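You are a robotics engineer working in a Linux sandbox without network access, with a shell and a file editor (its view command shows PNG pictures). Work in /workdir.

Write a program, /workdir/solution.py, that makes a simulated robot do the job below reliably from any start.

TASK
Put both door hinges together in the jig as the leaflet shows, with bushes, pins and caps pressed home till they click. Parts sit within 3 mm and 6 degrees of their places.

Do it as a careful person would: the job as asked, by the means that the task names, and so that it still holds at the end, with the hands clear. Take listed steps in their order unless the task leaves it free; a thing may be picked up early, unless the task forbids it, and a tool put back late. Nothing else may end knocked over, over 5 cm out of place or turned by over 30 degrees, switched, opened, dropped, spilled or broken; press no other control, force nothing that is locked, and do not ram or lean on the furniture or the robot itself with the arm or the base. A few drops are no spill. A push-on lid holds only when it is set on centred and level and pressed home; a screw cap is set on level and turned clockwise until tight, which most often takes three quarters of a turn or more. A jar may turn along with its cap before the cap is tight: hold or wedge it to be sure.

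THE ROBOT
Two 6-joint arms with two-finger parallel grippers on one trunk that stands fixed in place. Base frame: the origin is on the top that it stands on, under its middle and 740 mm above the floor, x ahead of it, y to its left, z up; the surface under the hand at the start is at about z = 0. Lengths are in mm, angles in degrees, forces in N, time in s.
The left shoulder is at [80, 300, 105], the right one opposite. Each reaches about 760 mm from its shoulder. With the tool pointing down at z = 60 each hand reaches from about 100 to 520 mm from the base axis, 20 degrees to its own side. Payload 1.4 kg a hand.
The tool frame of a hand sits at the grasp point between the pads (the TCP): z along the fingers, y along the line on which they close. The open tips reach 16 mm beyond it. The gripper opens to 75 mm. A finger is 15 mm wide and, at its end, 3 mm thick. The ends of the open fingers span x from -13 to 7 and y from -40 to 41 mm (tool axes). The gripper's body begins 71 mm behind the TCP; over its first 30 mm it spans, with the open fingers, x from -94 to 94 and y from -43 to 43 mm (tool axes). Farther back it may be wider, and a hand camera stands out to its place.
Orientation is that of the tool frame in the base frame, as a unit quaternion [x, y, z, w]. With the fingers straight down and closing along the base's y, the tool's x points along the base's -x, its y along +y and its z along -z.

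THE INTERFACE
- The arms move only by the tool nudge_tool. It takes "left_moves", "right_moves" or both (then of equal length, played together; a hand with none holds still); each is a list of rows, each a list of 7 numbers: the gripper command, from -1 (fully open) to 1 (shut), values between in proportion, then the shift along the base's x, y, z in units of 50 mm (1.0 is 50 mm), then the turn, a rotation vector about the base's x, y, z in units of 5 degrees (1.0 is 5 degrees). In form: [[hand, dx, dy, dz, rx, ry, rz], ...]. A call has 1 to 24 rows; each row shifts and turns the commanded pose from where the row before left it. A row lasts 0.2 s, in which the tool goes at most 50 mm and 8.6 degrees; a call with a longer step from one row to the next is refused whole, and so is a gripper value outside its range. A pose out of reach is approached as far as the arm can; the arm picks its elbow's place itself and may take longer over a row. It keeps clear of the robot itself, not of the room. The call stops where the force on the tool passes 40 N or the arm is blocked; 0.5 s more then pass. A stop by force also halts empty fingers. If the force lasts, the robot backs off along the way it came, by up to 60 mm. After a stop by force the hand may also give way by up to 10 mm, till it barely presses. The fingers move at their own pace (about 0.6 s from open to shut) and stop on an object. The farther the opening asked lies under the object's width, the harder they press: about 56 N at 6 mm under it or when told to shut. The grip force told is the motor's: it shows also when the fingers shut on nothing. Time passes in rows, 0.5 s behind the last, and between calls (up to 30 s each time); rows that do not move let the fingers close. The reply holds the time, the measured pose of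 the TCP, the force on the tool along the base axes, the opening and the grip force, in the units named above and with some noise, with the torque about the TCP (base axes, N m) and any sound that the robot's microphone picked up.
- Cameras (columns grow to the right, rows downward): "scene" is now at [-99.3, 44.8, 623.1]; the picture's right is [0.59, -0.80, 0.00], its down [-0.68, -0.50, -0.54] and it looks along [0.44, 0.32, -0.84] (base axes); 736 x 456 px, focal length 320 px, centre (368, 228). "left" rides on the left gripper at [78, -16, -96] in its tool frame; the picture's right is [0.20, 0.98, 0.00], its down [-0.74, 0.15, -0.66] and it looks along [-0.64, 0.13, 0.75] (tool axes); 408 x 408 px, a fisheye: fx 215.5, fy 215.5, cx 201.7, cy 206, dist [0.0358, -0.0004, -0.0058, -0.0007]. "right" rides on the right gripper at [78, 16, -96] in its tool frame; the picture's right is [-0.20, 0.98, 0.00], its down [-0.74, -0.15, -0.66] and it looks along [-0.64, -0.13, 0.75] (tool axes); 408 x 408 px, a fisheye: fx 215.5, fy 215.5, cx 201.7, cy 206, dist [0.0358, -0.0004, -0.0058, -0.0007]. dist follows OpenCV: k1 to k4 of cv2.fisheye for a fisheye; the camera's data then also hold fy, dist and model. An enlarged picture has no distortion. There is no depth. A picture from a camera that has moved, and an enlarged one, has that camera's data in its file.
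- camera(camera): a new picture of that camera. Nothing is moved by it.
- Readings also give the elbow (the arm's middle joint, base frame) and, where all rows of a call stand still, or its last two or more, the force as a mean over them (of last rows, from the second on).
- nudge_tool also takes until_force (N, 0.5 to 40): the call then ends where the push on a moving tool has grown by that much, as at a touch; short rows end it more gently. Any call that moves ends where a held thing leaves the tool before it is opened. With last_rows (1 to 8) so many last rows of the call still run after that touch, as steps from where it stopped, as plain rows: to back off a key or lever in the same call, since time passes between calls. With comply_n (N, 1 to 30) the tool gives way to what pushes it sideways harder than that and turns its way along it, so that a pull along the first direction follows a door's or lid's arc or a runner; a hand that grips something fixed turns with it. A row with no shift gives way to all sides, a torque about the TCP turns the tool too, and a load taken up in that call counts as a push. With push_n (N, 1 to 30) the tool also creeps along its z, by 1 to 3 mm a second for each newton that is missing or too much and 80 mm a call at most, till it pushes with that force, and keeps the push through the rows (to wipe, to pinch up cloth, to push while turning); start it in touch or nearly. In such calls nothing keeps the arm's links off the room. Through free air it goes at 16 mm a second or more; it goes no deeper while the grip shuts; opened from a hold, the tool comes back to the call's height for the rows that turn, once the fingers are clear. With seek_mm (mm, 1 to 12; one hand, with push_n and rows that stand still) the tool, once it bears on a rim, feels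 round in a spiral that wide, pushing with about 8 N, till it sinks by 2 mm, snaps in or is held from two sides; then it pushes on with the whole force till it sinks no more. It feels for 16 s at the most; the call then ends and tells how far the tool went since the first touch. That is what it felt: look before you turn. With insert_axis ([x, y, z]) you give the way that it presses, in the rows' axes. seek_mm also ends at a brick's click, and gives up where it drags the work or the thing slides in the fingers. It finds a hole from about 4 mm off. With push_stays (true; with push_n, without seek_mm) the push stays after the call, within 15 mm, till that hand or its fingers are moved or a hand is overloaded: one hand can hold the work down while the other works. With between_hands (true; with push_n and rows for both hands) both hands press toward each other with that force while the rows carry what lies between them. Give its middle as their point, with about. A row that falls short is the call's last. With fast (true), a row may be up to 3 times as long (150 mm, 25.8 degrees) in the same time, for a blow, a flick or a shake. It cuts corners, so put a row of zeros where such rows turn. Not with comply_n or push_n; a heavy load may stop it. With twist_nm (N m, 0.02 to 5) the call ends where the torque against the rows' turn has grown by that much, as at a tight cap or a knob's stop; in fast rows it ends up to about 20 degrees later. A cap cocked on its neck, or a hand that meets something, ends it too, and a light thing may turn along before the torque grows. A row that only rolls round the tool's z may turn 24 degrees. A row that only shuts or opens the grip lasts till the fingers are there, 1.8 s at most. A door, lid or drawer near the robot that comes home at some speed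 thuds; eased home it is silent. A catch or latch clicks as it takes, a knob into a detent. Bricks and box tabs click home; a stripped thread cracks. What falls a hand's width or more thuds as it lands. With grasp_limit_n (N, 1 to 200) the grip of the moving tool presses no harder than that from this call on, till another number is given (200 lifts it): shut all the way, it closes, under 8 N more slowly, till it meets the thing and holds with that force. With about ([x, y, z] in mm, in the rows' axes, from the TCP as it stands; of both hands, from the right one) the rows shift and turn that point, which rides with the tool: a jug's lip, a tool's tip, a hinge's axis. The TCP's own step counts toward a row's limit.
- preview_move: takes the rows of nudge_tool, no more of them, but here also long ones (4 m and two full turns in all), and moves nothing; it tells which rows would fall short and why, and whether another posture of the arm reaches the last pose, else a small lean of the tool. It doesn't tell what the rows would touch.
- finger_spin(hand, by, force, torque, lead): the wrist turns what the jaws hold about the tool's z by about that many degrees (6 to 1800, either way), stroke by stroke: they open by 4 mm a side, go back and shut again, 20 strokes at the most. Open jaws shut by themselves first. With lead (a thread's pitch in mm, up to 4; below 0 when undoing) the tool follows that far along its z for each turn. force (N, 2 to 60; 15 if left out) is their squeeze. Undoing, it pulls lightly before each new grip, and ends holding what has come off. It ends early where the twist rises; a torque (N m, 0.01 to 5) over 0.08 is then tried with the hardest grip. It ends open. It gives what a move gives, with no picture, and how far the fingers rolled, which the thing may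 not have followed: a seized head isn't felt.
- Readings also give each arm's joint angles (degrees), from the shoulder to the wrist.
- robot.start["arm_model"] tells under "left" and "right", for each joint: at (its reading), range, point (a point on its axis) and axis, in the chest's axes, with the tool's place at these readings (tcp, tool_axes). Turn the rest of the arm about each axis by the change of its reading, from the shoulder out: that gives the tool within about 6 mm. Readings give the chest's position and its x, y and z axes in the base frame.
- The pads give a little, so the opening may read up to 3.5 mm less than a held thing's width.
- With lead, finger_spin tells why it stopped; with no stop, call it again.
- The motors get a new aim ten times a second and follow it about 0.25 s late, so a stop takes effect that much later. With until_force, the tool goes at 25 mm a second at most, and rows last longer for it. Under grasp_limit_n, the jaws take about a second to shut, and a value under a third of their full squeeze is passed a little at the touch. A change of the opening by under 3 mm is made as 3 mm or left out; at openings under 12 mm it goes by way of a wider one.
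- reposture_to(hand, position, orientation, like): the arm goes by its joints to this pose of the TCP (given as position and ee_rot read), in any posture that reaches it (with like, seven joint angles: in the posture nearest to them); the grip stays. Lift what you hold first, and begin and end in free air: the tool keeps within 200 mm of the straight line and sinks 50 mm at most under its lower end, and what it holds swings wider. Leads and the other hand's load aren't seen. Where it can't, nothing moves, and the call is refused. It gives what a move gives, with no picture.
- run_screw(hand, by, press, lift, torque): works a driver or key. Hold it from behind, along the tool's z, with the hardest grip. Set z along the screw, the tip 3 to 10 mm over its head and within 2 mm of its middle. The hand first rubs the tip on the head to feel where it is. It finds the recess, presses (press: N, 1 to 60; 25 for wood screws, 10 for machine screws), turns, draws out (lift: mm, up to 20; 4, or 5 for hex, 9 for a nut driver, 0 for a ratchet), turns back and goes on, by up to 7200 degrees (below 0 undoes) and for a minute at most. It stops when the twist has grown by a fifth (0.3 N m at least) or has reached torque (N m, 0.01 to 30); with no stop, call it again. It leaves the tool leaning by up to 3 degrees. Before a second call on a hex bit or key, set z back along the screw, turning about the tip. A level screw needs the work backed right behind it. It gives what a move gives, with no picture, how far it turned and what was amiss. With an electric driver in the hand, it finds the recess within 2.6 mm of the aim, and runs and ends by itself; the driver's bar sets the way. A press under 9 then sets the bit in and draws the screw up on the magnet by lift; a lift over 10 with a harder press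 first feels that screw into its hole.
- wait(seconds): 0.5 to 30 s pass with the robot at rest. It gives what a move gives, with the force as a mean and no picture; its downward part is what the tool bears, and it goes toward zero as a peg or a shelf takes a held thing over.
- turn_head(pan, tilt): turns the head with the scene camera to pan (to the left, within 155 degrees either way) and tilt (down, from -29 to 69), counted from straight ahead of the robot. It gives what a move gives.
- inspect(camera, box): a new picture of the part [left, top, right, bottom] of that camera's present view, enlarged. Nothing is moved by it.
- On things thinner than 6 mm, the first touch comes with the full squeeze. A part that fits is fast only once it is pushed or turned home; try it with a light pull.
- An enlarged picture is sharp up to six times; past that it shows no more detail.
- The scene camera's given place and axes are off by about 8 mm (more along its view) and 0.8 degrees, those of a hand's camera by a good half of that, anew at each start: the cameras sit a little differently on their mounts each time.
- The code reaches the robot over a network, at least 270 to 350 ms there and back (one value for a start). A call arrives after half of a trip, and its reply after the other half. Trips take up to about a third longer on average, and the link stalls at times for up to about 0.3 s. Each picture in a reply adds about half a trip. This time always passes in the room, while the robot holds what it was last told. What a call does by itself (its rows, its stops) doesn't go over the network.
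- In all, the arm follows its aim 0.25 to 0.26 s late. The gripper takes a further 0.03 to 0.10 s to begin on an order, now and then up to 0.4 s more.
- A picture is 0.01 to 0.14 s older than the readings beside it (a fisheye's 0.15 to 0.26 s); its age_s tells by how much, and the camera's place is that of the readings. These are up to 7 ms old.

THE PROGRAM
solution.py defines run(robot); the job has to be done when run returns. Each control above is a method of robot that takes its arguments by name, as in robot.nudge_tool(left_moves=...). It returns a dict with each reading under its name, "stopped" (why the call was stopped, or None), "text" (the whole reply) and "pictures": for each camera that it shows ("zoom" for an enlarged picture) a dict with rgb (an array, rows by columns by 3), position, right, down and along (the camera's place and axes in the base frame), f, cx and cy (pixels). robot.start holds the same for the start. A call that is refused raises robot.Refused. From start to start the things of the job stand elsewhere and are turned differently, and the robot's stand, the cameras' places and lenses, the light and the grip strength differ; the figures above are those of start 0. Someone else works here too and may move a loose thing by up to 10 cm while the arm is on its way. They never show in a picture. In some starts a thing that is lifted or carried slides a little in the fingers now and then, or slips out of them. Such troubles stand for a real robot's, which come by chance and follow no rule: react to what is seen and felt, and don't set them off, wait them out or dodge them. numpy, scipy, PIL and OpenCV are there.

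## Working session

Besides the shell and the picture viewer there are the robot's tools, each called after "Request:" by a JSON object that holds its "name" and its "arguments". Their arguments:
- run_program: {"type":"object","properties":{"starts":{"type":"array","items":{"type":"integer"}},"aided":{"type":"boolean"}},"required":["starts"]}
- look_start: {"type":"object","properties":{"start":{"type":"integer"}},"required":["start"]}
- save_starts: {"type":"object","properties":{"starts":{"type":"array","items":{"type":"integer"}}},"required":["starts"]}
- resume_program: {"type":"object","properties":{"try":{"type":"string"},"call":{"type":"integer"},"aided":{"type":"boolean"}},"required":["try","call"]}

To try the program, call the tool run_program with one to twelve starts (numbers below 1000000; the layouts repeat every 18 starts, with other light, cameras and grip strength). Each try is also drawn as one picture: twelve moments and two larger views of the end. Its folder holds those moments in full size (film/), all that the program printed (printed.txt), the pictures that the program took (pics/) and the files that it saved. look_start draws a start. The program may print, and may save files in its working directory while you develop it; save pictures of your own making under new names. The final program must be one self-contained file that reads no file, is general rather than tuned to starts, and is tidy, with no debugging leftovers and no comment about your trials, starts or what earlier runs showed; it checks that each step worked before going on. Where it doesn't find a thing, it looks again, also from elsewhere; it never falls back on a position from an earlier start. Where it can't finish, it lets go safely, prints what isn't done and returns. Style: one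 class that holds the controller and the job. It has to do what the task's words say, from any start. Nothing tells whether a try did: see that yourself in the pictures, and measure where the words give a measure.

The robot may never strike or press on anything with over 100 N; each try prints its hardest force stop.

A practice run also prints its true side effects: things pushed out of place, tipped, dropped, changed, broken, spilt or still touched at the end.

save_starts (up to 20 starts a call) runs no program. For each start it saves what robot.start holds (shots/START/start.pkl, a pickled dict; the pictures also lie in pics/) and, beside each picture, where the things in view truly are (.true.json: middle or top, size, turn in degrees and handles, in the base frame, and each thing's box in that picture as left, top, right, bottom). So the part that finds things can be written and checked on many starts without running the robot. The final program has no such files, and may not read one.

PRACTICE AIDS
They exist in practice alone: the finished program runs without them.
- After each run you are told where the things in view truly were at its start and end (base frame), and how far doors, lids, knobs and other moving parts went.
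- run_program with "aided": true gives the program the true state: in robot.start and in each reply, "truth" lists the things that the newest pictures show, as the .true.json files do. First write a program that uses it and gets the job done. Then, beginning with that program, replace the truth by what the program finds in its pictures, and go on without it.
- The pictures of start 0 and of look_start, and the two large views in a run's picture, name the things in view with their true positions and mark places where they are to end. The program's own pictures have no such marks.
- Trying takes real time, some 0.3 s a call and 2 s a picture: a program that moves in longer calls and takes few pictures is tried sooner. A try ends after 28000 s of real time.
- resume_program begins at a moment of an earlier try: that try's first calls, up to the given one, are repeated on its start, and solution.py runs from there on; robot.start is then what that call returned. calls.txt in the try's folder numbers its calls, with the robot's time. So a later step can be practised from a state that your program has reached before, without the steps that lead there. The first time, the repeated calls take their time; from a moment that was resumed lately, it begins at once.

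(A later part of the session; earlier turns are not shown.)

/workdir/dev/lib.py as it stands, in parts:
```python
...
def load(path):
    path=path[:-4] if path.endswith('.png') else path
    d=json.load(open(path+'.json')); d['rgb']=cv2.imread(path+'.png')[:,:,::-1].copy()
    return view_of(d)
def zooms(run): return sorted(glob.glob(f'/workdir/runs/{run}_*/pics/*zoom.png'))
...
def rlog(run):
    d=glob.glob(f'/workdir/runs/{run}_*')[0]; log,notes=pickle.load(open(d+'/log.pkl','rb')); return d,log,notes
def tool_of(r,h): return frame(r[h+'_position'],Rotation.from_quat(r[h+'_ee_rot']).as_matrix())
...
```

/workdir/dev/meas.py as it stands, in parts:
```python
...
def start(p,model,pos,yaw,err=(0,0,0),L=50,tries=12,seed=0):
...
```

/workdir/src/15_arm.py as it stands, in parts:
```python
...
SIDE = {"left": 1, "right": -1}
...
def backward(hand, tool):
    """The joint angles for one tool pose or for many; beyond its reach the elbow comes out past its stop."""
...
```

```bash
cd /workdir; cat dev/lib.py dev/show.py dev/simplan.py dev/layouts.py dev/prevfit3.py dev/x3.py; ls runs shots shots/0 shots/0/pics; ls runs/018* | head -30
```

```text
import glob,json,sys,pickle,time
for _f in sorted(glob.glob('/workdir/src/[0-3]*.py')): exec(compile(open(_f).read(),_f,'exec'))
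np.set_printoptions(precision=2,suppress=True,linewidth=170)
def load(path):
    path=path[:-4] if path.endswith('.png') else path
    d=json.load(open(path+'.json')); d['rgb']=cv2.imread(path+'.png')[:,:,::-1].copy()
    return view_of(d)
def zooms(run): return sorted(glob.glob(f'/workdir/runs/{run}_*/pics/*zoom.png'))
def overlay(view,items,sc=1,gamma=.7):
    im=cv2.resize((255*(view.rgb[:,:,::-1]/255.)**gamma).astype(np.uint8),None,fx=sc,fy=sc,interpolation=cv2.INTER_CUBIC)
    for k,(m,T) in enumerate(items):
        l=outline(view,m,T,[x for j,x in enumerate(items) if j!=k])
        for (u,v),a in zip((l.uv+.5)*sc-.5,l.alone):
            cv2.circle(im,(int(u*16),int(v*16)),10,[(255,0,255) if a else (0,0,255),(255,255,0),(0,255,0),(0,255,255),(255,128,0)][k%5],-1,cv2.LINE_AA,4)
    return im
def sheet(ims,out,cols=4):
    H=max(i.shape[0] for i in ims);W=max(i.shape[1] for i in ims)
    M=np.zeros(((len(ims)+cols-1)//cols*H,cols*W,3),np.uint8)
    for k,i in enumerate(ims): M[k//cols*H:k//cols*H+i.shape[0],k%cols*W:k%cols*W+i.shape[1]]=i
    cv2.imwrite('/workdir/'+out,M)
def shapefit(views,make,par,free,poses,rounds=(4,3,3,2,2),others=None,sig=(30,30,30,10,10,10),priors=None,shared=False,each=False):
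    """joint fit of shape numbers and poses; model derivative by nearest outline point"""
    from scipy.spatial import cKDTree
    par=dict(par); poses=list(poses); others=others or [()]*len(views); priors=priors or list(poses)
    for reach in rounds:
        nf=len(free); Js=[];rs=[]
        for n,(v,o) in enumerate(zip(views,others)):
            if each: m=make(par,n); ms=[make({**par,k:par[k]+.05},n) for k in free]
            elif n==0: m=make(par); ms=[make({**par,k:par[k]+.05}) for k in free]
            poses[n]=refine(v,m,poses[n],priors[n],sig,o,(reach,)).pose if not shared else poses[n]
            T=poses[n]; l=outline(v,m,T,o); off,st=edge_peaks(v,l,reach); vote=st*np.exp(-.5*(off/(.45*reach))**2)
            e=(vote*off).sum(1)/(vote.sum(1)+1e-9); w=np.sqrt(vote.max(1)*l.weight)
            J=np.zeros((len(e),nf+6*len(views)))
            for j,mm in enumerate(ms):
                l2=outline(v,mm,T,o); d,i=cKDTree(np.c_[l2.P,l2.normal*3]).query(np.c_[l.P,l.normal*3])
                J[:,j]=np.where(d<.4,((l2.uv[i]-l.uv)*l.normal).sum(1)/.05,0)
            C=apply(T,l.P); g=np.c_[l.normal,-(l.normal*C[:,:2]).sum(1)/C[:,2]]*(v.f/C[:,2:])@T[:3,:3]
            k=0 if shared else n
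            J[:,nf+6*k:nf+6*k+6]=np.c_[g,np.radians(np.cross(l.P,g))]
            Js.append(J*w[:,None]);rs.append(e*w)
        J=np.vstack(Js);r=np.concatenate(rs);A=J.T@J+np.diag(np.r_[np.full(nf,1.),np.tile(1/np.array(sig,float)**2*.1,len(views))]);d=np.linalg.solve(A,J.T@r)
        for j,k in enumerate(free): par[k]+=float(np.clip(d[j],-.8,.8))
        poses=[T@screw(d[nf+6*(0 if shared else n):][:6]) for n,T in enumerate(poses)]
    sd=np.sqrt(np.diag(np.linalg.inv(A)))*.4
    print('rms %.2f'%r.std(),' '.join('%s=%.2f~%.2f'%(k,par[k],sd[j]) for j,k in enumerate(free)))
    return par,poses

def unfish(p,f=400,c=(204,150),size=408):
    K=np.array([[p['f'],0,p['cx']-.5],[0,p['fy'],p['cy']-.5],[0,0,1]]); N=np.array([[f,0,c[0]-.5],[0,f,c[1]-.5],[0,0,1]])
    m=cv2.fisheye.initUndistortRectifyMap(K,np.array(p['dist'],float),np.eye(3),N,(size,size),cv2.CV_32FC1)
    return {**p,'rgb':cv2.remap(p['rgb'],*m,cv2.INTER_CUBIC),'f':f,'cx':c[0],'cy':c[1]}
def rlog(run):
    d=glob.glob(f'/workdir/runs/{run}_*')[0]; log,notes=pickle.load(open(d+'/log.pkl','rb')); return d,log,notes
def tool_of(r,h): return frame(r[h+'_position'],Rotation.from_quat(r[h+'_ee_rot']).as_matrix())
def angles(r,h):
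    q=r[h+'_joint angles']; s=SIDE[h]; return np.array([-s*q[0],q[1],q[3]-90,q[4],s*(q[5]-90),-s*q[6]])
def jac(h,q):
    F=chain(h,q); p=F[-1][:3,3]; A=[T[:3,ax] for T,(o,ax) in zip(F,LINKS)]
    return np.array([np.r_[np.cross(a,p-T[:3,3]),a] for a,T in zip(A,F)]).T
def gtorque(h,q):
    F=chain(h,q); M=[(1,(0,0,132),1.47),(2,(122,0,55),.98),(3,(60,0,0),.47),(4,(30,0,0),.4),(5,(70,0,-15),.75)]
    return np.array([sum(np.cross(apply(F[l],c)-F[j][:3,3],[0,0,-9.81*m])@(F[j][:3,:3]@LINKS[j][1]) for l,c,m in M if l>=j)/1000 for j in range(6)])
"""show.py run first last [cols scale] : overlays of the observations between two calls"""
from lib import *
run=sys.argv[1]; a,b=int(sys.argv[2]),int(sys.argv[3]); cols=int(sys.argv[4]) if len(sys.argv)>4 else 4; sc=float(sys.argv[5]) if len(sys.argv)>5 else 1
d,log,notes=rlog(run); idx=[i for i,(n,k,r) in enumerate(log) if n in('inspect','camera') and 'refused' not in r]
fs=[f for f in sorted(glob.glob(d+'/pics/*.png'),key=lambda f:int(f.split('/')[-1].split('_')[0])) if not f.split('/')[-1].startswith('000')]; ims=[]
for i,f in zip(idx,fs):
    if not a<=i<=b: continue
    N=[n for n in notes if n[0]==i and n[1]=='observe']; v=load(f)
    items={n[2]:(finger_shape(round(2*n[7])/2) if n[2] in SIDE else SHAPES[kind_of(n[2])],n[4]) for n in N}
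    if N and N[0][8][0]!='s' and N[0][8].split()[0] not in items: items['f']=(finger_shape(round(2*N[0][7])/2),N[0][6][N[0][8].split()[0]])
    im=overlay(v,list(items.values()) if 'raw' not in sys.argv else [],sc,.6); cv2.putText(im,'%d '%i+' '.join('%s %.2f'%(n[2],n[5]) for n in N),(3,12),0,.4,(255,0,255)); ims.append(im)
sheet(ims,'view/a.png',cols); print(len(ims))
from lib import *
exec(''.join(open(f).read()+'\n' for f in sorted(glob.glob('/workdir/src/4*.py'))))
L=pickle.load(open('/workdir/dev/layouts.pkl','rb'))
def world(s):
    r=SimpleNamespace(start=pickle.load(open(f'/workdir/shots/{s}/start.pkl','rb'))); d=HingeAssembly(r); J=flat(*L[s]['jig'][:2],0,L[s]['jig'][2]); sg=(1,)*6
    d.declare('jig',None,J,sg); c={}
    for t in L[s]['things']:
        k={'body leaf':'body','forked door leaf':'fork','hinge parts board':'board','leaflet':'leaflet'}.get(t['name'])
        if not k: continue
        T=flat(*t['centre'][:2],0,t['yaw'])@frame((0,{'body':-19.5,'fork':18}.get(k,0),0)); n=k if k in('board','leaflet') else '%s %d'%(k,c.setdefault(k,0)); c[k]=c.get(k,0)+1
        d.declare(n,None,T,sg)
    if 'leaflet' not in d.nodes: d.declare('leaflet',None,J@frame((0,340,0)),sg)
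    for k,x,z in(('cap',-75,22),('roller',-25,22),('bush',25,22),('pin',75,5)):
        for i,y in enumerate((-40,40)): d.declare('%s %d'%(k,i),None,d.pose('board')@frame((x,y,z)),sg)
    return d
if __name__=='__main__':
  for s in map(int,sys.argv[1:]):
    d=world(s); J=d.pose('jig'); out=[]; t=time.time()
    for k,p,ways in(('body',(15.5,14.8),[(0,0),(0,35)]),('bush',(15.5,18.6),[(0,8),(0,40)]),('fork',(15.5,10),[(0,0),(-32,0),(-32,30)]),('pin',(15.5,10.5),[(0,0),(0,55)]),('roller',(-12.6,54),[(0,0),(0,32)]),('cap',(-12.6,66),[(0,0),(0,22)])):
        for i,x in enumerate(STATIONS):
            n='%s %d'%(k,i); g=d.grips(n); A=d.pose(n); B=J@frame((x,*p))
            a={h:d.cost_at(h,n,g,[A,shifted(A,35*Z)],14) for h in SIDE}; b={h:d.cost_at(h,n,g,[B@frame((0,*w)) for w in ways],7) for h in SIDE}
            c=d.best_carry(n,g,a,b)
            if c.cost<1e9: out.append('%s%s p%.0f w%.0f c%.0f'%(n.replace(' ',''),c.hand[0].upper(),np.degrees(np.arcsin(-c.take[2,0])),c.width,c.cost))
            else: out.append('%s XX[%s]'%(n,' '.join('%d'%np.isfinite(q[h]).sum() for q in(a,b) for h in SIDE)))
            d.declare(n,None,B,(1,)*6)
    print(s,'%.0fs'%(time.time()-t),' | '.join(out))
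import sys; sys.path.insert(0,'/workdir')
from util import *
import pickle,json
from kin import *
def rect(p,z,res=3,x=(-400,700),y=(-850,850)):
    X,Y=np.meshgrid(np.arange(*x,res),np.arange(*y,res),indexing='ij')
    d=np.stack([X,Y,0*X+z],-1)-p['position']; zz=np.maximum(d@p['along'],1)
    return cv2.remap(p['rgb'],(p['cx']-.5+p['f']*(d@p['right'])/zz).astype('f4'),(p['cy']-.5+p['f']*(d@p['down'])/zz).astype('f4'),cv2.INTER_LINEAR)
out={}
tiles=[]
for s in range(18):
    d=pickle.load(open(f'shots/{s}/start.pkl','rb')); p=d['pictures']['scene']
    im=rect(p,18).astype('f4'); y=(np.minimum(im[...,0],im[...,1])-im[...,2])/(im.max(2)+10); m=(y>.4).astype('f4')
    T=np.zeros((101,101),'f4'); u,v=np.meshgrid(np.arange(-50,51)*3.,np.arange(-50,51)*3.,indexing='ij')
    best=(0,)
    for a in range(0,360,3):
        c,sn=np.cos(np.radians(a)),np.sin(np.radians(a)); X=np.abs(np.abs(c*u+sn*v)-60);Y=-sn*u+c*v
        T=((X<38)&(Y>30)&(Y<77))|((X>15)&(X<24)&(Y>-55)&(Y<30))
        K=np.where(T,1,np.where((np.abs(c*u+sn*v)<125)&(np.abs(Y)<90),-.5,0)).astype('f4')
        r=cv2.matchTemplate(m,K,cv2.TM_CCORR); i,j=np.unravel_index(r.argmax(),r.shape)
        if r.max()>best[0]: best=(r.max(),-400+(i+50)*3,-850+(j+50)*3,a)
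    th={}
    for c in('scene','left','right'):
        for t in json.load(open(f'shots/{s}/pics/000_{c}.true.json'))['things']: th[(t['name'],tuple(t['centre']))]=t
    out[s]=dict(jig=best[1:],things=list(th.values()))
    R=rot([0,0,best[3]]); o=np.array([best[1],best[2],0])
    def pol(P): return ' '.join('%s r%3.0f a%4.0f'%(h[0],np.hypot(P[0]-60,P[1]-300*g),np.degrees(np.arctan2(P[1]-300*g,P[0]-60))) for h,g in SIDE.items() if np.hypot(P[0]-60,P[1]-300*g)<600)
    print(s,best,'| knuckles',[pol(o+R@[c,16,0]) for c in(-60,60)],'| forkstart',[pol(o+R@[c,-50,0]) for c in (-60,60)])
    print('     ',[(t['name'][0],pol(t['centre'])) for t in th.values() if t['name'].endswith('leaf')], [(t['name'],t['centre'],t['yaw']) for t in th.values() if t['name']=='leaflet'])
pickle.dump(out,open('dev/layouts.pkl','wb'))
from lib import *
import re
src=open('prev.py').read().split("if __name__")[0]; G={}; exec(src,G)
rows=[(n<300,'right',(1-g)*37.5,frame(b[0],b[1])) for n,g,b,_ in G['B'] if isinstance(b,tuple)]
for h,az,r,aims,t in pickle.load(open('/workdir/runs/018_start1/prev.pkl','rb')):
    m=re.search(r"\(row (\d+): ([^;]*); short by ([\d.]+) mm and ([\d.]+)",t)
    if m and int(m[1])-1>len(aims)-6: rows.append((2,h,30,shifted(aims[int(m[1])-1],Z*float(m[3]))))
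d,log,notes=rlog('017'); rows+=[(3,'left',44,shifted(tool_of(log[88][2],'left'),-2*Z))]*4
for tag,h,w,T in rows:
    if tag>=1:
        q=backward(h,T); o=own_room(h,q,w)
        if abs(o)>5 and (tag!=2 or np.random.rand()<.2): print(int(tag),'r %.0f z %.0f w %.0f'%(norm((T[:3,3]-foot(h))[:2]),T[2,3],w),q.round(0),'room %.1f'%o)
print(np.percentile([T[2,3] for t,h,w,T in rows if t==1],[0,5,25,50,75]))

WATCHDOG=500
def main(robot):
    import pickle
    d=Job(robot); d.from_truth(); rng=np.random.default_rng(0); out=[]
    for h in SIDE:
        d.arms[h].opening=30; s=SIDE[h]
        d.go(h,frame((270,s*300,130),pointing(0)))
    for h in SIDE:
        s=SIDE[h]; f=foot(h)*[1,1,0]
        for az in range(-150,126,15):
            for r in (100,120,140,165):
                a=az*s; keep=d.arms[h].aim
                n=int(abs(a)/25)+1
                aims=[frame(f+rot(Z*t)@(210,0,140),pointing(t)) for t in np.linspace(0,a,n+1)[1:]]+[frame(f+rot(Z*a)@(r,0,z),pointing(a)) for z in (125,100,75,50,30,15)]
                rows=[]; last=keep
                for T in aims: rows.append([.2,*((T[:3,3]-last[:3,3])/50).tolist(),*(rotvec(T@inv(last))/5).tolist()]); last=T
                if h=='right' and az%30: continue
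                try: out.append((h,az,r,aims,robot.preview_move(**{h+'_moves':rows})['text']))
                except robot.Refused as e: print(e)
    pickle.dump(out,open('prev.pkl','wb'))
    for h,p in (('left',(200,60)),('right',(170,-40)),('left',(230,150)),('right',(150,-150))):
      for k in range(3):
        G=frame((p[0]+rng.normal()*8,p[1]+rng.normal()*8,105),pointing(-40*SIDE[h]))
        d.go(h,shifted(G,20*Z)); print(h,p)
        for dz in (0,-4,-7):
            goal=shifted(G,np.r_[rng.normal(size=2)*.7,dz]); d.settle(h,goal,.3,3,4); print()
        d.line(h,shifted(goal,-12*Z),3); print('   down',d.pose(h)[:3,3]-shifted(goal,-12*Z)[:3,3],d.arms[h].bias,d.arms[h].friction)
      d.go(h,frame((270,SIDE[h]*300,130),pointing(0)))
    for h,p,a in (('left',(130,-20),-70),('right',(130,-60),20)):
        d.arms[h].opening=8; G=frame((*p,12+16),pointing(a)); d.go(h,shifted(G,70*Z)); d.look(h,['jig']); d.look(h,[h]); d.line(h,shifted(G,10*Z),10); d.line(h,shifted(G,-4*Z),3,push=(0,0,0)); d.say(h,'touch',G)
        q=d.true_joints(h); T=d.pose(h)
        for F in ((0,0,-5),(0,0,-10),(0,0,-15),(0,0,-20),(4,0,-20),(-4,0,-20),(0,4,-20),(0,-4,-20),(0,0,-25),(0,0,-15),(0,0,-5)):
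            d.follow(h,[q,q],push=F); d.say(h,str(F),T); print('      ',d.true_joints(h)-q,backward(h,d.arms[h].aim)-d.arms[h].joints,d.state[h+'_moment'])
        d.line(h,shifted(G,60*Z),10); d.go(h,frame((270,SIDE[h]*300,130),pointing(0)))
runs:
002_start1
003_start1
004_start1
005_start1
006_start1
007_start1
008_start1
009_start1
010_start1
011_start13
012_start1
013_start1
014_start1
015_start1
016_start1
017_start1
018_start1

shots:
0
1
10
11
12
13
14
15
16
17
2
3
4
5
6
7
8
9

shots/0:
pics
start.pkl

shots/0/pics:
000_left.json
000_left.png
000_left.true.json
000_right.json
000_right.png
000_right.true.json
000_scene.json
000_scene.png
000_scene.true.json
calls.txt
film
film.png
log.pkl
pics
prev.pkl
printed.txt
solution.py
```

View /workdir/start0/pics/000_scene.png

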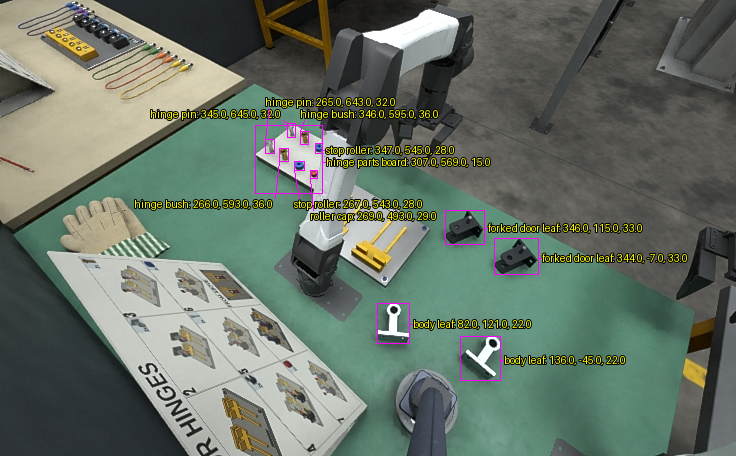

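```bash
cd /workdir; python3 -c "
import cv2,numpy as np
ims=[cv2.imread(f'shots/{s}/pics/000_scene.png') for s in range(18)]
ims=[cv2.putText(cv2.resize(i,(552,342),interpolation=cv2.INTER_AREA),str(k),(5,20),0,.7,(0,0,255),2) for k,i in enumerate(ims)]
for n in range(2): cv2.imwrite(f'view/s{n}.png',np.vstack([np.hstack(ims[n*9+r*3:n*9+r*3+3]) for r in range(3)]))
"; cat shots/0/pics/000_scene.json; python3 -c "
import json;print(json.dumps(json.load(open('/workdir/shots/0/pics/000_scene.true.json')))[:3000])"
```

```text
{"position": [-99.3, 44.8, 623.1], "right": [0.5941, -0.8044, 0.0], "down": [-0.676, -0.4993, -0.5419], "along": [0.4359, 0.322, -0.8404], "f": 319.8, "cx": 368.0, "cy": 228.0, "age_s": 0.12}{"time_s": 0.0, "things": [{"name": "body leaf", "centre": [82.0, 121.0, 22.0], "size": [58.0, 65.0, 44.0], "yaw": 122.0, "tilt": 0, "foot_top_z": [0.0, 44.0], "box": [377, 303, 409, 343]}, {"name": "forked door leaf", "centre": [346.0, 115.0, 33.0], "size": [58.0, 64.0, 65.0], "yaw": 62.0, "tilt": 0, "foot_top_z": [0.0, 65.0], "box": [445, 210, 484, 244]}, {"name": "stop roller", "centre": [347.0, 545.0, 28.0], "size": [24.0, 24.0, 12.0], "yaw": -89.0, "tilt": 0, "foot_top_z": [22.0, 34.0], "box": [315, 143, 322, 153]}, {"name": "body leaf", "centre": [136.0, -45.0, 22.0], "size": [58.0, 65.0, 44.0], "yaw": 84.0, "tilt": 0, "foot_top_z": [0.0, 44.0], "box": [460, 336, 500, 380]}, {"name": "forked door leaf", "centre": [344.0, -7.0, 33.0], "size": [58.0, 64.0, 65.0], "yaw": 61.0, "tilt": 0, "foot_top_z": [0.0, 65.0], "box": [494, 238, 538, 274]}, {"name": "stop roller", "centre": [267.0, 543.0, 28.0], "size": [24.0, 24.0, 12.0], "yaw": -89.0, "tilt": 0, "foot_top_z": [22.0, 34.0], "box": [294, 161, 304, 170]}, {"name": "hinge bush", "centre": [346.0, 595.0, 36.0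], "size": [22.0, 22.0, 28.0], "yaw": -89.0, "tilt": 0, "foot_top_z": [22.0, 51.0], "box": [300, 131, 308, 144]}, {"name": "hinge pin", "centre": [345.0, 645.0, 32.0], "size": [18.0, 18.0, 54.0], "yaw": -89.0, "tilt": 0, "foot_top_z": [5.0, 59.0], "box": [287, 123, 295, 137]}, {"name": "roller cap", "centre": [349.0, 495.0, 29.0], "size": [16.0, 16.0, 13.0], "yaw": -89.0, "tilt": 0, "foot_top_z": [22.0, 35.0]}, {"name": "hinge bush", "centre": [266.0, 593.0, 36.0], "size": [22.0, 22.0, 28.0], "yaw": -89.0, "tilt": 0, "foot_top_z": [22.0, 51.0], "box": [279, 148, 288, 161]}, {"name": "hinge pin", "centre": [265.0, 643.0, 32.0], "size": [18.0, 18.0, 54.0], "yaw": -89.0, "tilt": 0, "foot_top_z": [5.0, 59.0], "box": [265, 139, 274, 153]}, {"name": "roller cap", "centre": [269.0, 493.0, 29.0], "size": [16.0, 16.0, 13.0], "yaw": -89.0, "tilt": 0, "foot_top_z": [22.0, 35.0], "box": [310, 170, 317, 178]}, {"name": "hinge parts board", "centre": [307.0, 569.0, 15.0], "size": [210.0, 150.0, 30.0], "yaw": 91.0, "tilt": 0, "foot_top_z": [0.0, 30.0], "box": [255, 125, 322, 193]}]}
```

View /workdir/view/s0.png

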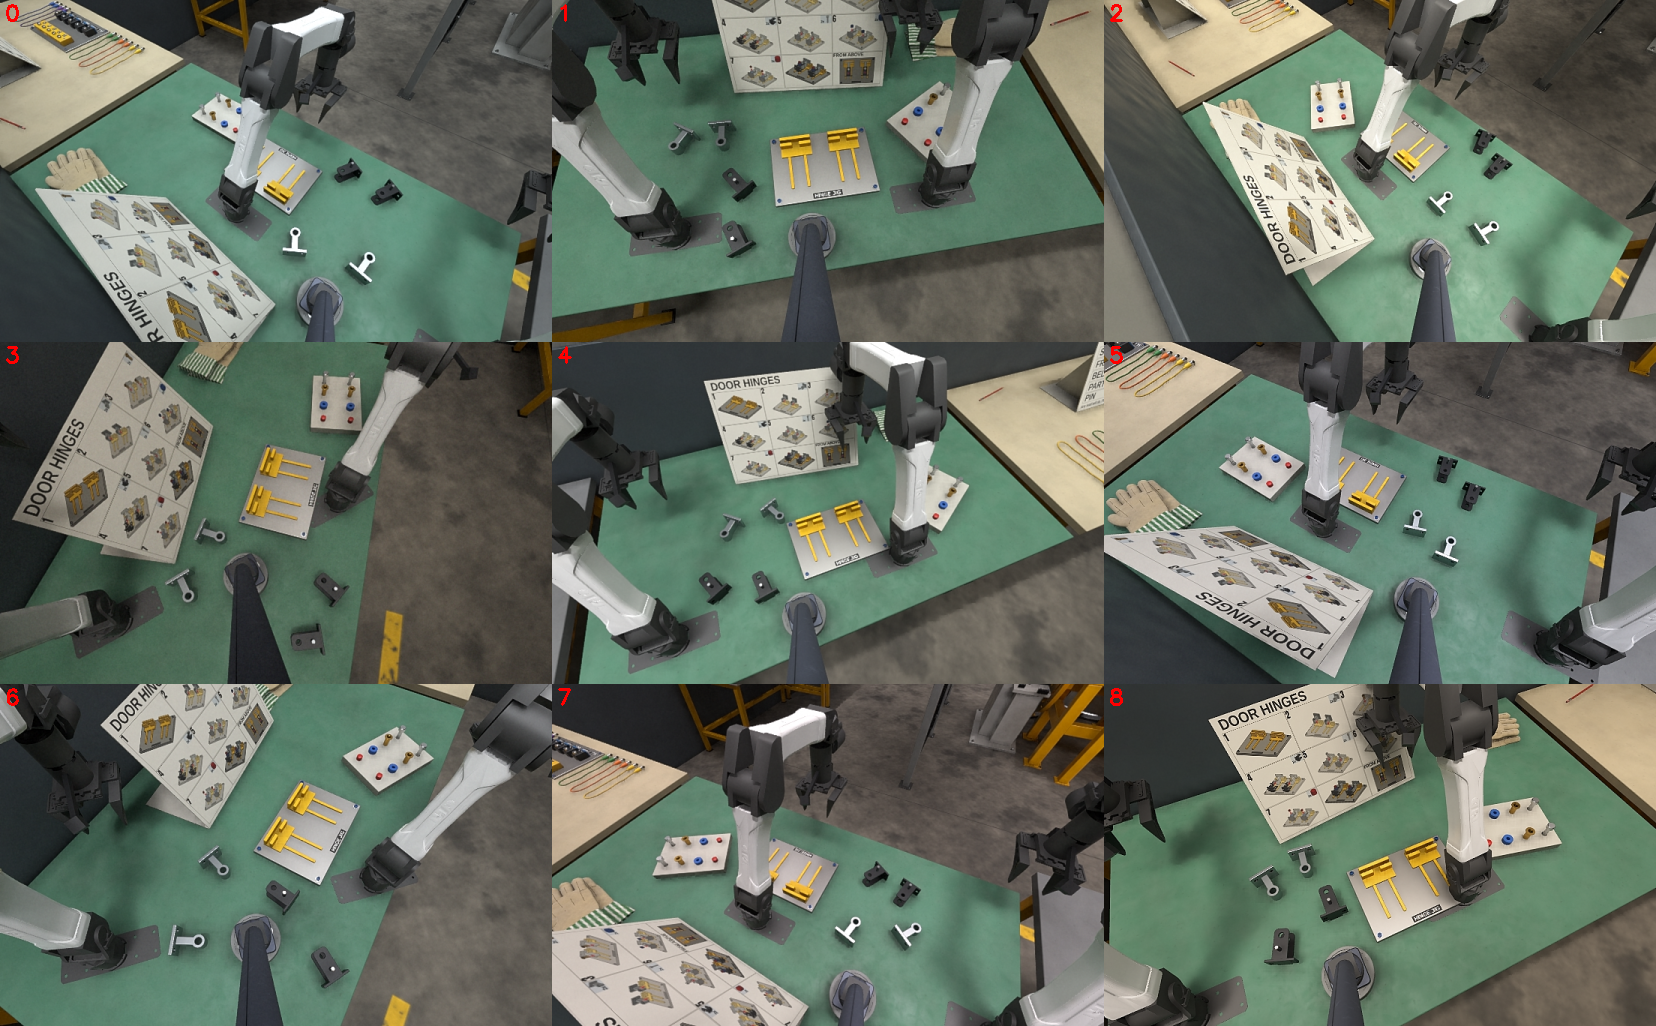

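View /workdir/view/s1.png

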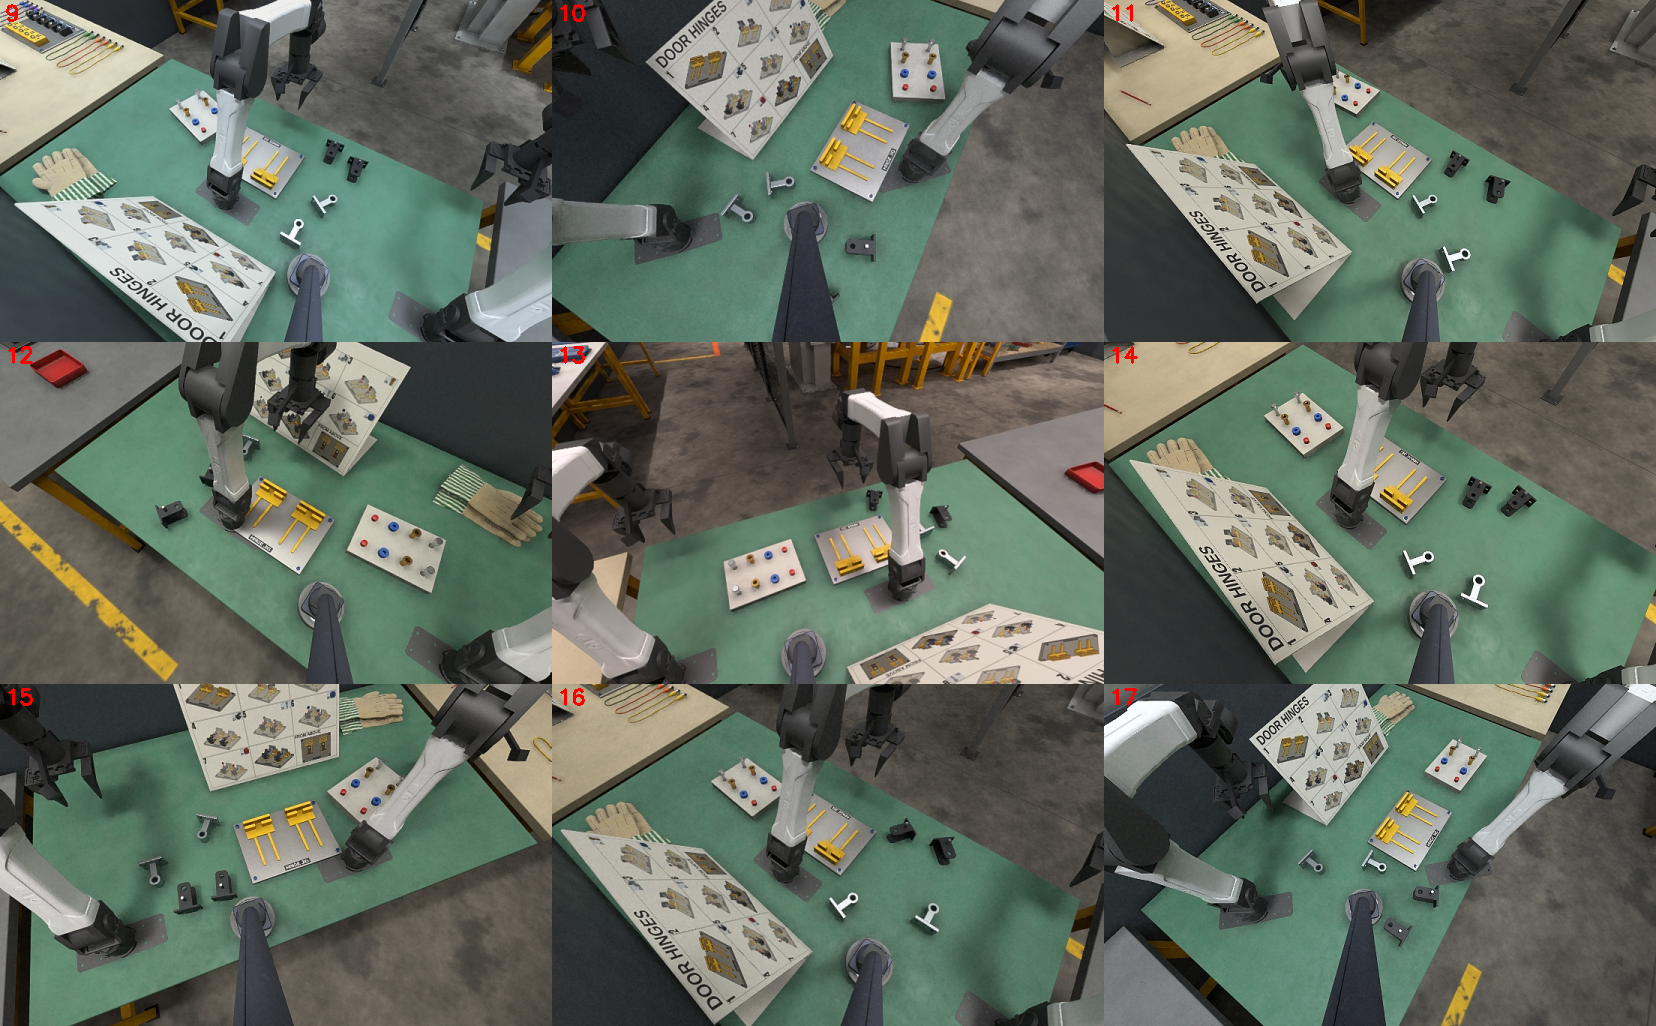

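```bash
cd /workdir/dev; cat prev.py prevfit2.py; python3 prevfit3.py | head -60; python3 -c "
from lib import *
import glob
for r in ('004','005','016','017'):
    for f in zooms(r)[:3]:
        d=json.load(open(f[:-4]+'.json')); print(f,cv2.imread(f).shape,d['f'],d['cx'],d['cy'])
for s in range(18):
    st=pickle.load(open(f'/workdir/shots/{s}/start.pkl','rb')); print(s,[backward(h,tool_of(st,h)).round(0) for h in SIDE],st['head pan, tilt'],st['pictures']['scene']['position'],st['pictures']['scene']['f'])
print(st.keys())
"
```

```text
import sys; sys.path.insert(0,'/workdir')
from kin import *
import pickle,re
np.set_printoptions(precision=0,suppress=True,linewidth=170)
D=pickle.load(open('/workdir/runs/011_start13/prev.pkl','rb'))
B=[]
for n,(g,poses,t) in enumerate(D):
    m=re.search(r"\(row (\d+): ([^;]*); short by ([\d.]+) mm and ([\d.]+)",t)
    if not m: B.append((n,g,None,poses)); continue
    i=int(m[1])-1
    if 'meet' not in m[2] or i<(1 if n<300 else 4) or float(m[4])>1: B.append((n,g,'other '+m[2]+m[1],poses)); continue
    p,R=poses[i]; d=poses[i-1][0]-p; p=p+d/np.linalg.norm(d)*float(m[3])
    B.append((n,g,(p,R),poses))
if __name__=='__main__':
    import collections
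    print(collections.Counter(b[2][:30] if isinstance(b[2],str) else b[2] is None for b in B))
    rows=[]
    for n,g,b,poses in B[:300]:
        if isinstance(b,tuple):
            p,R=b; e=Rotation.from_matrix(R@DOWN.T).as_euler('ZYX',degrees=True)
            rows.append((g,e[0],-e[1],e[2],p[2],p[0]-60))
    rows=np.array(rows)
    r=rows[(abs(rows[:,2])<.1)&(abs(rows[:,3])<.1)]
    print(r[np.argsort(r[:,1])][:,[0,1,4,5]].T)
    r=rows[(rows[:,2]<-10)&(abs(rows[:,3])<.1)]
    print(r[np.argsort(r[:,1])][:,[0,1,2,4,5]].T)
from prev import *
from scipy.optimize import least_squares
np.set_printoptions(precision=1,suppress=True,linewidth=170)
data=[(n,g,*b) for n,g,b,_ in B if isinstance(b,tuple)]
P=np.array([d[2] for d in data]);Rs=np.array([d[3] for d in data]);G=np.array([(1-d[1])/2*37.5 for d in data]);N=np.array([d[0] for d in data])
A=np.array([ik('right',p,R) for p,R in zip(P,Rs)])
R1=np.array([rot([0,0,a[0]]) for a in A]); base=np.array([60,-300,105.])
S=base+R1@[20,0,0]; U=np.array([r@rot([0,a[1],0])@[0,0,1] for r,a in zip(R1,A)]); V=np.array([r@rot([0,a[1],0])@[1,0,0] for r,a in zip(R1,A)])
Rw=np.array([r@rot([0,a[1]+a[2]+a[3],0]) for r,a in zip(R1,A)]); W=P-Rs@[44,0,166.3]
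def seg(X,a,b):
    d=b-a; t=np.clip(((X-a[:,None])*d[:,None]).sum(2)/(d*d).sum(1)[:,None],0,1); return np.linalg.norm(X-a[:,None]-t[...,None]*d[:,None],axis=2)
# x,|y|,z,r, moves with finger
H0=np.array([[0,2,12,6],[0,8,-25,10],[-2,14,-60,12],[-80,14,-66,12],[-35,8,-25,10],[-10,35,-88,14],[-70,35,-88,14],[-44,0,-125,32]],float); mv=np.array([1,1,1,1,1,0,0,0])
x0=np.r_[H0.ravel(), 78,16,-96,16, 30,0,-110,8, 0,0,40,38, -74,0,0,38, -20,0,0,34,  42,70, 44,4,4, 50,-15, 26,0,-160,600, 55,20]
def dist(x):
    H=x[:32].reshape(-1,4); pts=[];rad=[]
    for h,m in zip(H,mv):
        for s in(-1,1):
            q=np.tile(h[:3]*[1,s,1],(len(P),1)); q[:,1]+=s*m*G; pts.append(P+np.einsum('nij,nj->ni',Rs,q)); rad.append(h[3])
    for h in x[32:40].reshape(-1,4): pts.append(P+Rs@h[:3]); rad.append(h[3])
    for h in x[40:52].reshape(-1,4): pts.append(W+Rw@h[:3]); rad.append(h[3])
    X=np.stack(pts,1); rad=np.array(rad); o=x[52:]; one=np.ones((len(P),1))
    sc=S+R1@[o[3],0,o[4]]
    d=[seg(X,one*[60,-300,0],one*[60,-300,o[1]])-o[0],seg(X,sc-R1@[0,10,0],sc+R1@[0,10,0])-o[2],seg(X,S+V*o[6],S+U*264+V*o[6])-o[5],seg(X,one*[o[8],0,0],one*[o[9],0,o[10]])-o[7],seg(X,one*[0,0,-20],one*[0,0,o[12]-20])-o[11]]
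    return np.stack(d,1)-rad
wt=np.full(len(x0),.4); wt[60:63]=3
def res(x): return np.r_[dist(x).reshape(len(P),-1).min(1),(x-x0)*wt]
print(res(x0)[:len(P)].std(),res(x0)[:len(P)].mean())
x=least_squares(res,x0,loss='soft_l1',f_scale=3).x
r=res(x)[:len(P)]; print('base',r[N<300].std(),np.percentile(r[N<300],[0,5,50,95,100]),'mast',r[N>=300].std(),np.percentile(r[N>=300],[0,5,50,95,100]))
print(x[:52].reshape(-1,4),x[52:])
import collections
d=dist(x); print(sorted(collections.Counter(divmod(int(i),d.shape[2]) for i in d.reshape(len(P),-1).argmin(1)).items()))

k=np.flatnonzero(N>=300); dd=d.reshape(len(P),-1).argmin(1)
for i in k[np.argsort(r[k])][list(range(8))+list(range(-8,0))]: print(P[i],A[i],r[i].round(1),divmod(int(dd[i]),5))
print(len(k))
1 r 137 z 54 w 30 [  6. -18.  46.  63.  -7.   9.] room 6.1
1 r 162 z 41 w 30 [  1. -12.  44.  57.   0.  -5.] room 9.4
1 r 85 z 110 w 30 [  9. -24.  39.  84.  -2. -11.] room -5.2
1 r 119 z 22 w 30 [ 23.  13.  42.  67. -17.   4.] room 5.7
1 r 112 z 79 w 30 [  3. -39.  50.  70.   7. -36.] room 5.7
1 r 112 z 94 w 30 [  4. -26.  42.  75.   0. -10.] room -5.2
1 r 150 z 62 w 30 [  3. -16.  43.  63.   0. -12.] room 5.9
1 r 109 z 29 w 30 [ 21. -34.  60.  63.   0. -65.] room -5.8
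1 r 155 z 53 w 30 [  4. -14.  44.  61.   0. -13.] room 7.1
1 r 95 z 108 w 30 [  6. -31.  41.  80.   0. -14.] room -5.7
1 r 91 z 62 w 30 [ 27.  -5.  45.  76. -10. -19.] room -5.4
1 r 95 z 38 w 30 [ 11.  -5.  47.  70.   1. -30.] room 6.0
1 r 103 z 42 w 30 [ 55. -13.  58.  68. -20. -40.] room -6.9
1 r 164 z 50 w 30 [  3. -16.  45.  57.   1. -13.] room 7.7
1 r 156 z 43 w 30 [  5. -14.  46.  58.   0. -20.] room 7.4
1 r 99 z 83 w 30 [-14. -30.  47.  73.   7.   4.] room -5.3
1 r 125 z 20 w 30 [ 14.   4.  44.  63.  -6. -15.] room 6.1
1 r 152 z 43 w 30 [  6. -15.  47.  59.   0. -23.] room 7.1
1 r 100 z 117 w 30 [  2. -37.  40.  79.   1.  -9.] room -5.0
1 r 158 z 102 w 30 [ -0. -32.  42.  63.   2.  -7.] room 7.6
1 r 148 z 58 w 30 [ 13. -20.  47.  61.  -6. -22.] room 7.5
1 r 91 z 85 w 30 [ 17. -22.  44.  78.  -4. -20.] room -5.2
1 r 108 z 57 w 30 [  2. -45.  57.  65. -10.  37.] room -5.6
1 r 99 z 103 w 30 [  7. -30.  41.  78.   0. -15.] room -5.5
1 r 92 z 70 w 30 [  9. -22.  47.  78.   8. -59.] room 5.1
1 r 92 z 54 w 75 [ -6. -39.  56.  67.  -3.  23.] room -10.8
1 r 101 z 30 w 75 [-13. -29.  58.  61.   0.  32.] room -7.1
1 r 75 z 84 w 75 [ -5. -41.  49.  77.  -1.  12.] room -5.6
1 r 82 z 104 w 75 [  7. -24.  41.  86. -13.  43.] room -6.2
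1 r 126 z 61 w 75 [ 19. -31.  52.  69.   0. -69.] room -5.3
1 r 105 z 116 w 75 [ 32. -31.  41.  85.  -7. -53.] room -7.9
1 r 144 z 93 w 75 [ 28. -52.  55.  66. -10. -66.] room -5.1
1 r 165 z 33 w 75 [-14.  -8.  45.  56.  17. -10.] room 6.9
1 r 145 z 92 w 75 [ 61. -21.  56.  73. -38. -45.] room -8.0
1 r 94 z 67 w 75 [ 22.  -8.  44.  76.  -8. -18.] room -5.2
1 r 125 z 22 w 75 [ 11. -21.  56.  56.   0. -32.] room -5.1
1 r 119 z 108 w 75 [-11. -48.  47.  71.  17. -39.] room 6.1
1 r 105 z 100 w 75 [ -6. -54.  50.  73.  14. -45.] room -6.2
1 r 105 z 37 w 75 [-13. -29.  56.  63.   0.  34.] room -6.9
1 r 162 z 38 w 75 [  1. -11.  45.  56.   0.  -3.] room 7.5
1 r 142 z 21 w 75 [ 51.  -8.  61.  55. -29. -54.] room 11.8
1 r 109 z 56 w 75 [-14. -29.  52.  67.   0.  37.] room -5.6
1 r 163 z 63 w 75 [ 17. -16.  44.  60. -15.  -6.] room 7.1
1 r 106 z 113 w 75 [ 29. -27.  40.  84.  -7. -44.] room -5.1
2 r 140 z 69 w 30 [  0. -19.  43.  66.   0.  -0.] room 5.5
3 r 128 z 57 w 44 [-113.  -22.   48.   66.   -3.   42.] room 24.4
3 r 128 z 57 w 44 [-113.  -22.   48.   66.   -3.   42.] room 24.4
3 r 128 z 57 w 44 [-113.  -22.   48.   66.   -3.   42.] room 24.4
3 r 128 z 57 w 44 [-113.  -22.   48.   66.   -3.   42.] room 24.4
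[20. 23. 47. 73. 97.]
/workdir/runs/004_start1/pics/004_zoom.png (456, 736, 3) 892.0 413.6 238.1
/workdir/runs/004_start1/pics/005_zoom.png (456, 736, 3) 2508.8 980.8 513.0
/workdir/runs/004_start1/pics/006_zoom.png (456, 736, 3) 2508.8 496.2 513.0
/workdir/runs/005_start1/pics/001_zoom.png (456, 736, 3) 1439.8 380.3 254.6
/workdir/runs/005_start1/pics/002_zoom.png (456, 736, 3) 2124.3 597.2 327.5
/workdir/runs/005_start1/pics/003_zoom.png (456, 736, 3) 2124.3 205.1 369.8
/workdir/runs/016_start1/pics/002_zoom.png (408, 408, 3) 439.7 195.4 190.9
/workdir/runs/016_start1/pics/005_zoom.png (408, 408, 3) 140.9 301.9 301.9
/workdir/runs/016_start1/pics/007_zoom.png (408, 408, 3) 129.7 277.8 277.8
/workdir/runs/017_start1/pics/002_zoom.png (408, 408, 3) 439.7 195.4 190.9
/workdir/runs/017_start1/pics/005_zoom.png (408, 408, 3) 140.0 300.0 300.0
/workdir/runs/017_start1/pics/007_zoom.png (408, 408, 3) 127.6 273.3 273.3
0 [array([ -0.,  25., -15.,  81.,  -0.,  -1.]), array([  0.,  25., -14.,  81.,   0.,   1.])] [36.4, 57.2] [-99.3  44.8 623.1] 319.8
1 [array([ -0.,  26., -17.,  84.,  -0.,  -1.]), array([  0.,  26., -17.,  82.,   1.,   1.])] [-9.1, 67.3] [-99.   -9.8 610.9] 352.1
2 [array([ -1.,  25., -16.,  81.,  -1.,   1.]), array([  0.,  25., -15.,  80.,   0.,   1.])] [46.4, 63.5] [-113.7   48.6  615.2] 287.0
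3 [array([-10., -10., -16.,  87.,  -2., -11.]), array([-62.,  22., -10.,  78.,  -0., -62.])] [-29.8, 68.8] [-108.2  -29.7  609.4] 336.1
4 [array([ -0.,  25., -15.,  80.,  -0.,  -1.]), array([  0.,  26., -16.,  82.,   0.,   1.])] [-20.6, 58.3] [-90.7 -26.1 621.5] 318.4
5 [array([ -0.,  26., -17.,  83.,  -1.,  -1.]), array([  1.,  25., -16.,  81.,   0.,   1.])] [29.2, 62.3] [-99.9  33.6 616.7] 327.6
6 [array([-11.,   4.,  13.,  74.,  -1., -11.]), array([-62.,  22., -10.,  77.,  -1., -62.])] [-15.1, 66.2] [-98.8 -16.6 612.2] 360.6
7 [array([ -1.,  26., -18.,  84.,  -0.,  -1.]), array([  1.,  26., -17.,  82.,   0.,   1.])] [26.3, 54.0] [-88.9  35.1 627.5] 303.8
8 [array([ -0.,  25., -17.,  82.,  -0.,  -1.]), array([  1.,  25., -16.,  82.,   1.,   1.])] [-24.3, 61.4] [-96.2 -28.8 617.8] 377.8
9 [array([ -1.,  26., -17.,  82.,  -0.,  -1.]), array([  0.,  25., -14.,  79.,   0.,   1.])] [31.7, 59.1] [-97.8  38.4 620.6] 299.3
10 [array([-10., -10., -15.,  87.,  -2., -10.]), array([-59.,   1.,  13.,  75.,  -0., -59.])] [-16.3, 68.8] [-102.7  -16.8  609.4] 336.2
11 [array([62., 22., -9., 77.,  1., 62.]), array([  0.,  26., -16.,  82.,   0.,   1.])] [40.0, 60.0] [-104.9   46.2  619.6] 307.7
12 [array([-1.,  4., 10., 76., -0., -1.]), array([  0.,  26., -16.,  81.,   1.,   1.])] [34.7, 64.3] [-105.7   37.6  614.2] 333.6
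13 [array([ -0.,  25., -15.,  81.,  -0.,  -1.]), array([  0.,  26., -16.,  82.,   0.,   1.])] [-20.0, 50.6] [-82.  -28.4 632.2] 301.4
14 [array([ -1.,  26., -16.,  82.,  -0.,  -1.]), array([  0.,  25., -15.,  80.,   0.,   1.])] [41.8, 63.3] [-109.7   45.1  615.5] 353.5
15 [array([ -0.,  25., -14.,  80.,  -0.,  -1.]), array([-62.,  22., -10.,  78.,  -1., -62.])] [-20.2, 67.1] [-101.6  -21.5  611.2] 325.9
16 [array([ -0.,  26., -17.,  83.,  -0.,  -1.]), array([  1.,  25., -16.,  82.,   0.,   1.])] [38.5, 61.1] [-104.9   43.9  618.1] 334.1
17 [array([-11.,   4.,   9.,  78.,  -1., -11.]), array([-62.,  22.,  -8.,  76.,  -1., -62.])] [-11.3, 66.6] [-98.3 -12.3 611.7] 284.8
dict_keys(['stopped', 'text', 'clock', 'left_position', 'left_ee_rot', 'left_ft_force', 'left_moment', 'left_gripper_width', 'left_grip_force', 'left_joint angles', 'left_elbow', 'right_position', 'right_ee_rot', 'right_ft_force', 'right_moment', 'right_gripper_width', 'right_grip_force', 'right_joint angles', 'right_elbow', 'chest position', 'chest axes', 'head pan, tilt', 'pictures', 'arm_model'])
```

```bash
cd /workdir/dev; python3 -c "
from lib import *
d,log,notes=rlog('017')
L=log[0][2]['pictures']
print(L['left'])
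n=0
for name,k,r in log:
    if name=='inspect' and n<14:
        n+=1; p=r['pictures']['zoom']; c=L[k['camera']]; b=np.array(k['box'],float)
        lo=-np.array([p['cx'],p['cy']])/p['f']; hi=(408-np.array([p['cx'],p['cy']]))/p['f']
        K=np.array([[c['f'],0,c['cx']],[0,c['fy'],c['cy']],[0,0,1]])
        pts=np.array([[b[0],b[1]],[b[2],b[1]],[b[0],b[3]],[b[2],b[3]],[(b[0]+b[2])/2,(b[1]+b[3])/2]])
        u=cv2.fisheye.undistortPoints(pts[None],K,np.array(c['dist'],float))[0]
        print(k['box'],p['f'],lo,hi,'|',u.ravel())
print(log[88][0],log[88][2]['text'])
print(log[88][1])
"
```

```text
{'position': array([318.6, 280. , 226.3]), 'right': array([-0.21,  0.98, -0.  ]), 'down': array([0.76, 0.16, 0.63]), 'along': array([ 0.62,  0.13, -0.78]), 'f': 215.5, 'cx': 201.7, 'cy': 206.0, 'fy': 215.5, 'dist': array([ 0.04, -0.  , -0.01, -0.  ]), 'model': 'fisheye', 'age_s': 0.164}
[116, 122, 294, 300] 439.7 [-0.44 -0.43] [0.48 0.49] | [-0.44 -0.43  0.48 -0.43 -0.44  0.49  0.48  0.49  0.02  0.02]
[29, 0, 306, 276] 140.0 [-2.14 -2.14] [0.77 0.77] | [-1.71 -2.04  0.77 -1.52 -1.04  0.42  0.54  0.36 -0.16 -0.33]
[45, 0, 333, 288] 127.6 [-2.14 -2.14] [1.06 1.06] | [-1.41 -1.85  1.05 -1.65 -0.92  0.48  0.72  0.45 -0.06 -0.3 ]
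[109, 122, 286, 299] 443.1 [-0.48 -0.43] [0.44 0.49] | [-0.48 -0.43  0.43 -0.43 -0.48  0.49  0.44  0.48 -0.02  0.02]
[86, 0, 374, 288] 134.8 [-0.88 -2.14] [2.15 0.88] | [-0.88 -1.57  1.7  -2.03 -0.62  0.44  1.06  0.5   0.14 -0.3 ]
[54, 0, 354, 299] 95.1 [-2.14 -2.14] [2.15 2.15] | [-1.27 -1.77  1.34 -1.81 -0.86  0.54  0.9   0.55  0.01 -0.27]
[114, 43, 311, 240] 336.2 [-0.53 -1.03] [0.69 0.18] | [-0.53 -0.98  0.69 -1.02 -0.43  0.17  0.55  0.17  0.05 -0.31]
[119, 91, 300, 272] 416.9 [-0.44 -0.63] [0.54 0.34] | [-0.44 -0.61  0.54 -0.63 -0.41  0.33  0.5   0.34  0.04 -0.11]
[129, 95, 292, 258] 471.7 [-0.38 -0.6 ] [0.48 0.26] | [-0.38 -0.58  0.48 -0.6  -0.36  0.25  0.45  0.26  0.04 -0.14]
[122, 77, 300, 254] 412.9 [-0.44 -0.74] [0.55 0.25] | [-0.44 -0.71  0.55 -0.72 -0.39  0.24  0.49  0.24  0.04 -0.19]
[124, 80, 298, 254] 426.4 [-0.42 -0.71] [0.54 0.25] | [-0.42 -0.68  0.54 -0.7  -0.38  0.24  0.48  0.24  0.04 -0.18]
[123, 79, 299, 254] 420.2 [-0.43 -0.72] [0.54 0.25] | [-0.43 -0.69  0.54 -0.71 -0.39  0.24  0.49  0.24  0.04 -0.19]
[126, 83, 296, 254] 440.3 [-0.41 -0.68] [0.52 0.25] | [-0.41 -0.66  0.52 -0.68 -0.37  0.23  0.47  0.24  0.04 -0.18]
[129, 89, 293, 254] 463.2 [-0.38 -0.64] [0.5  0.24] | [-0.39 -0.62  0.5  -0.63 -0.35  0.23  0.46  0.24  0.04 -0.16]
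nudge_tool clock: 135.3
left_position: [31.1, 175.2, 58.8]
left_ee_rot: [0.974, 0.224, -0.009, -0.028]
left_ft_force: [-0.7, 1.6, 0.0]
left_moment: [0.0, -0.08, 0.01]
left_gripper_width: 43.7
left_grip_force: 0.1
left_joint angles: [112.5, -22.2, 0.0, 137.5, 66.6, 87.3, -41.7]
left_elbow: [90.2, 373.9, 349.0]
left hand out of reach, approached as far as the arm can: row 1 (row 1: the arm would meet the robot's body; short by 5.0 mm and 1.0 degrees)
right_position: [289.4, -287.3, 71.6]
right_ee_rot: [-0.03, 0.999, 0.018, -0.023]
right_ft_force: [-0.3, -0.1, -0.3]
right_moment: [-0.03, 0.0, 0.01]
right_gripper_width: 13.8
right_grip_force: 0.1
right_joint angles: [2.0, 4.2, 0.0, 113.0, 65.4, 88.0, -1.5]
right_elbow: [99.9, -298.9, 367.8]
left joints allow a turn about the tool's z of: [0.0, -10.0]
chest position: [-0.0, 0.1, 104.8]
chest axes: [[1.0, 0.0, 0.0], [0.0, 1.0, 0.0], [0.0, 0.0, 1.0]]
head pan, tilt: [-9.1, 67.3]
{'left_moves': [[-0.17333333333333334, -0.015666597592876173, 0.020663403961626726, -0.15158567620830554, 0.15054648692020428, 0.060068019083541466, -0.09356303975040606], [-0.17333333333333334, -0.005863901935690663, -0.0017186357526912843, -0.0877793358381274, 0.014880575667567997, 0.02281796256063255, -0.02666032035916604], [-0.17333333333333334, -0.005865064351663136, -0.0017194016964202773, -0.08778102664447487, 0.01487961009564095, 0.022816835936931335, -0.026656988787546233]]}
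```

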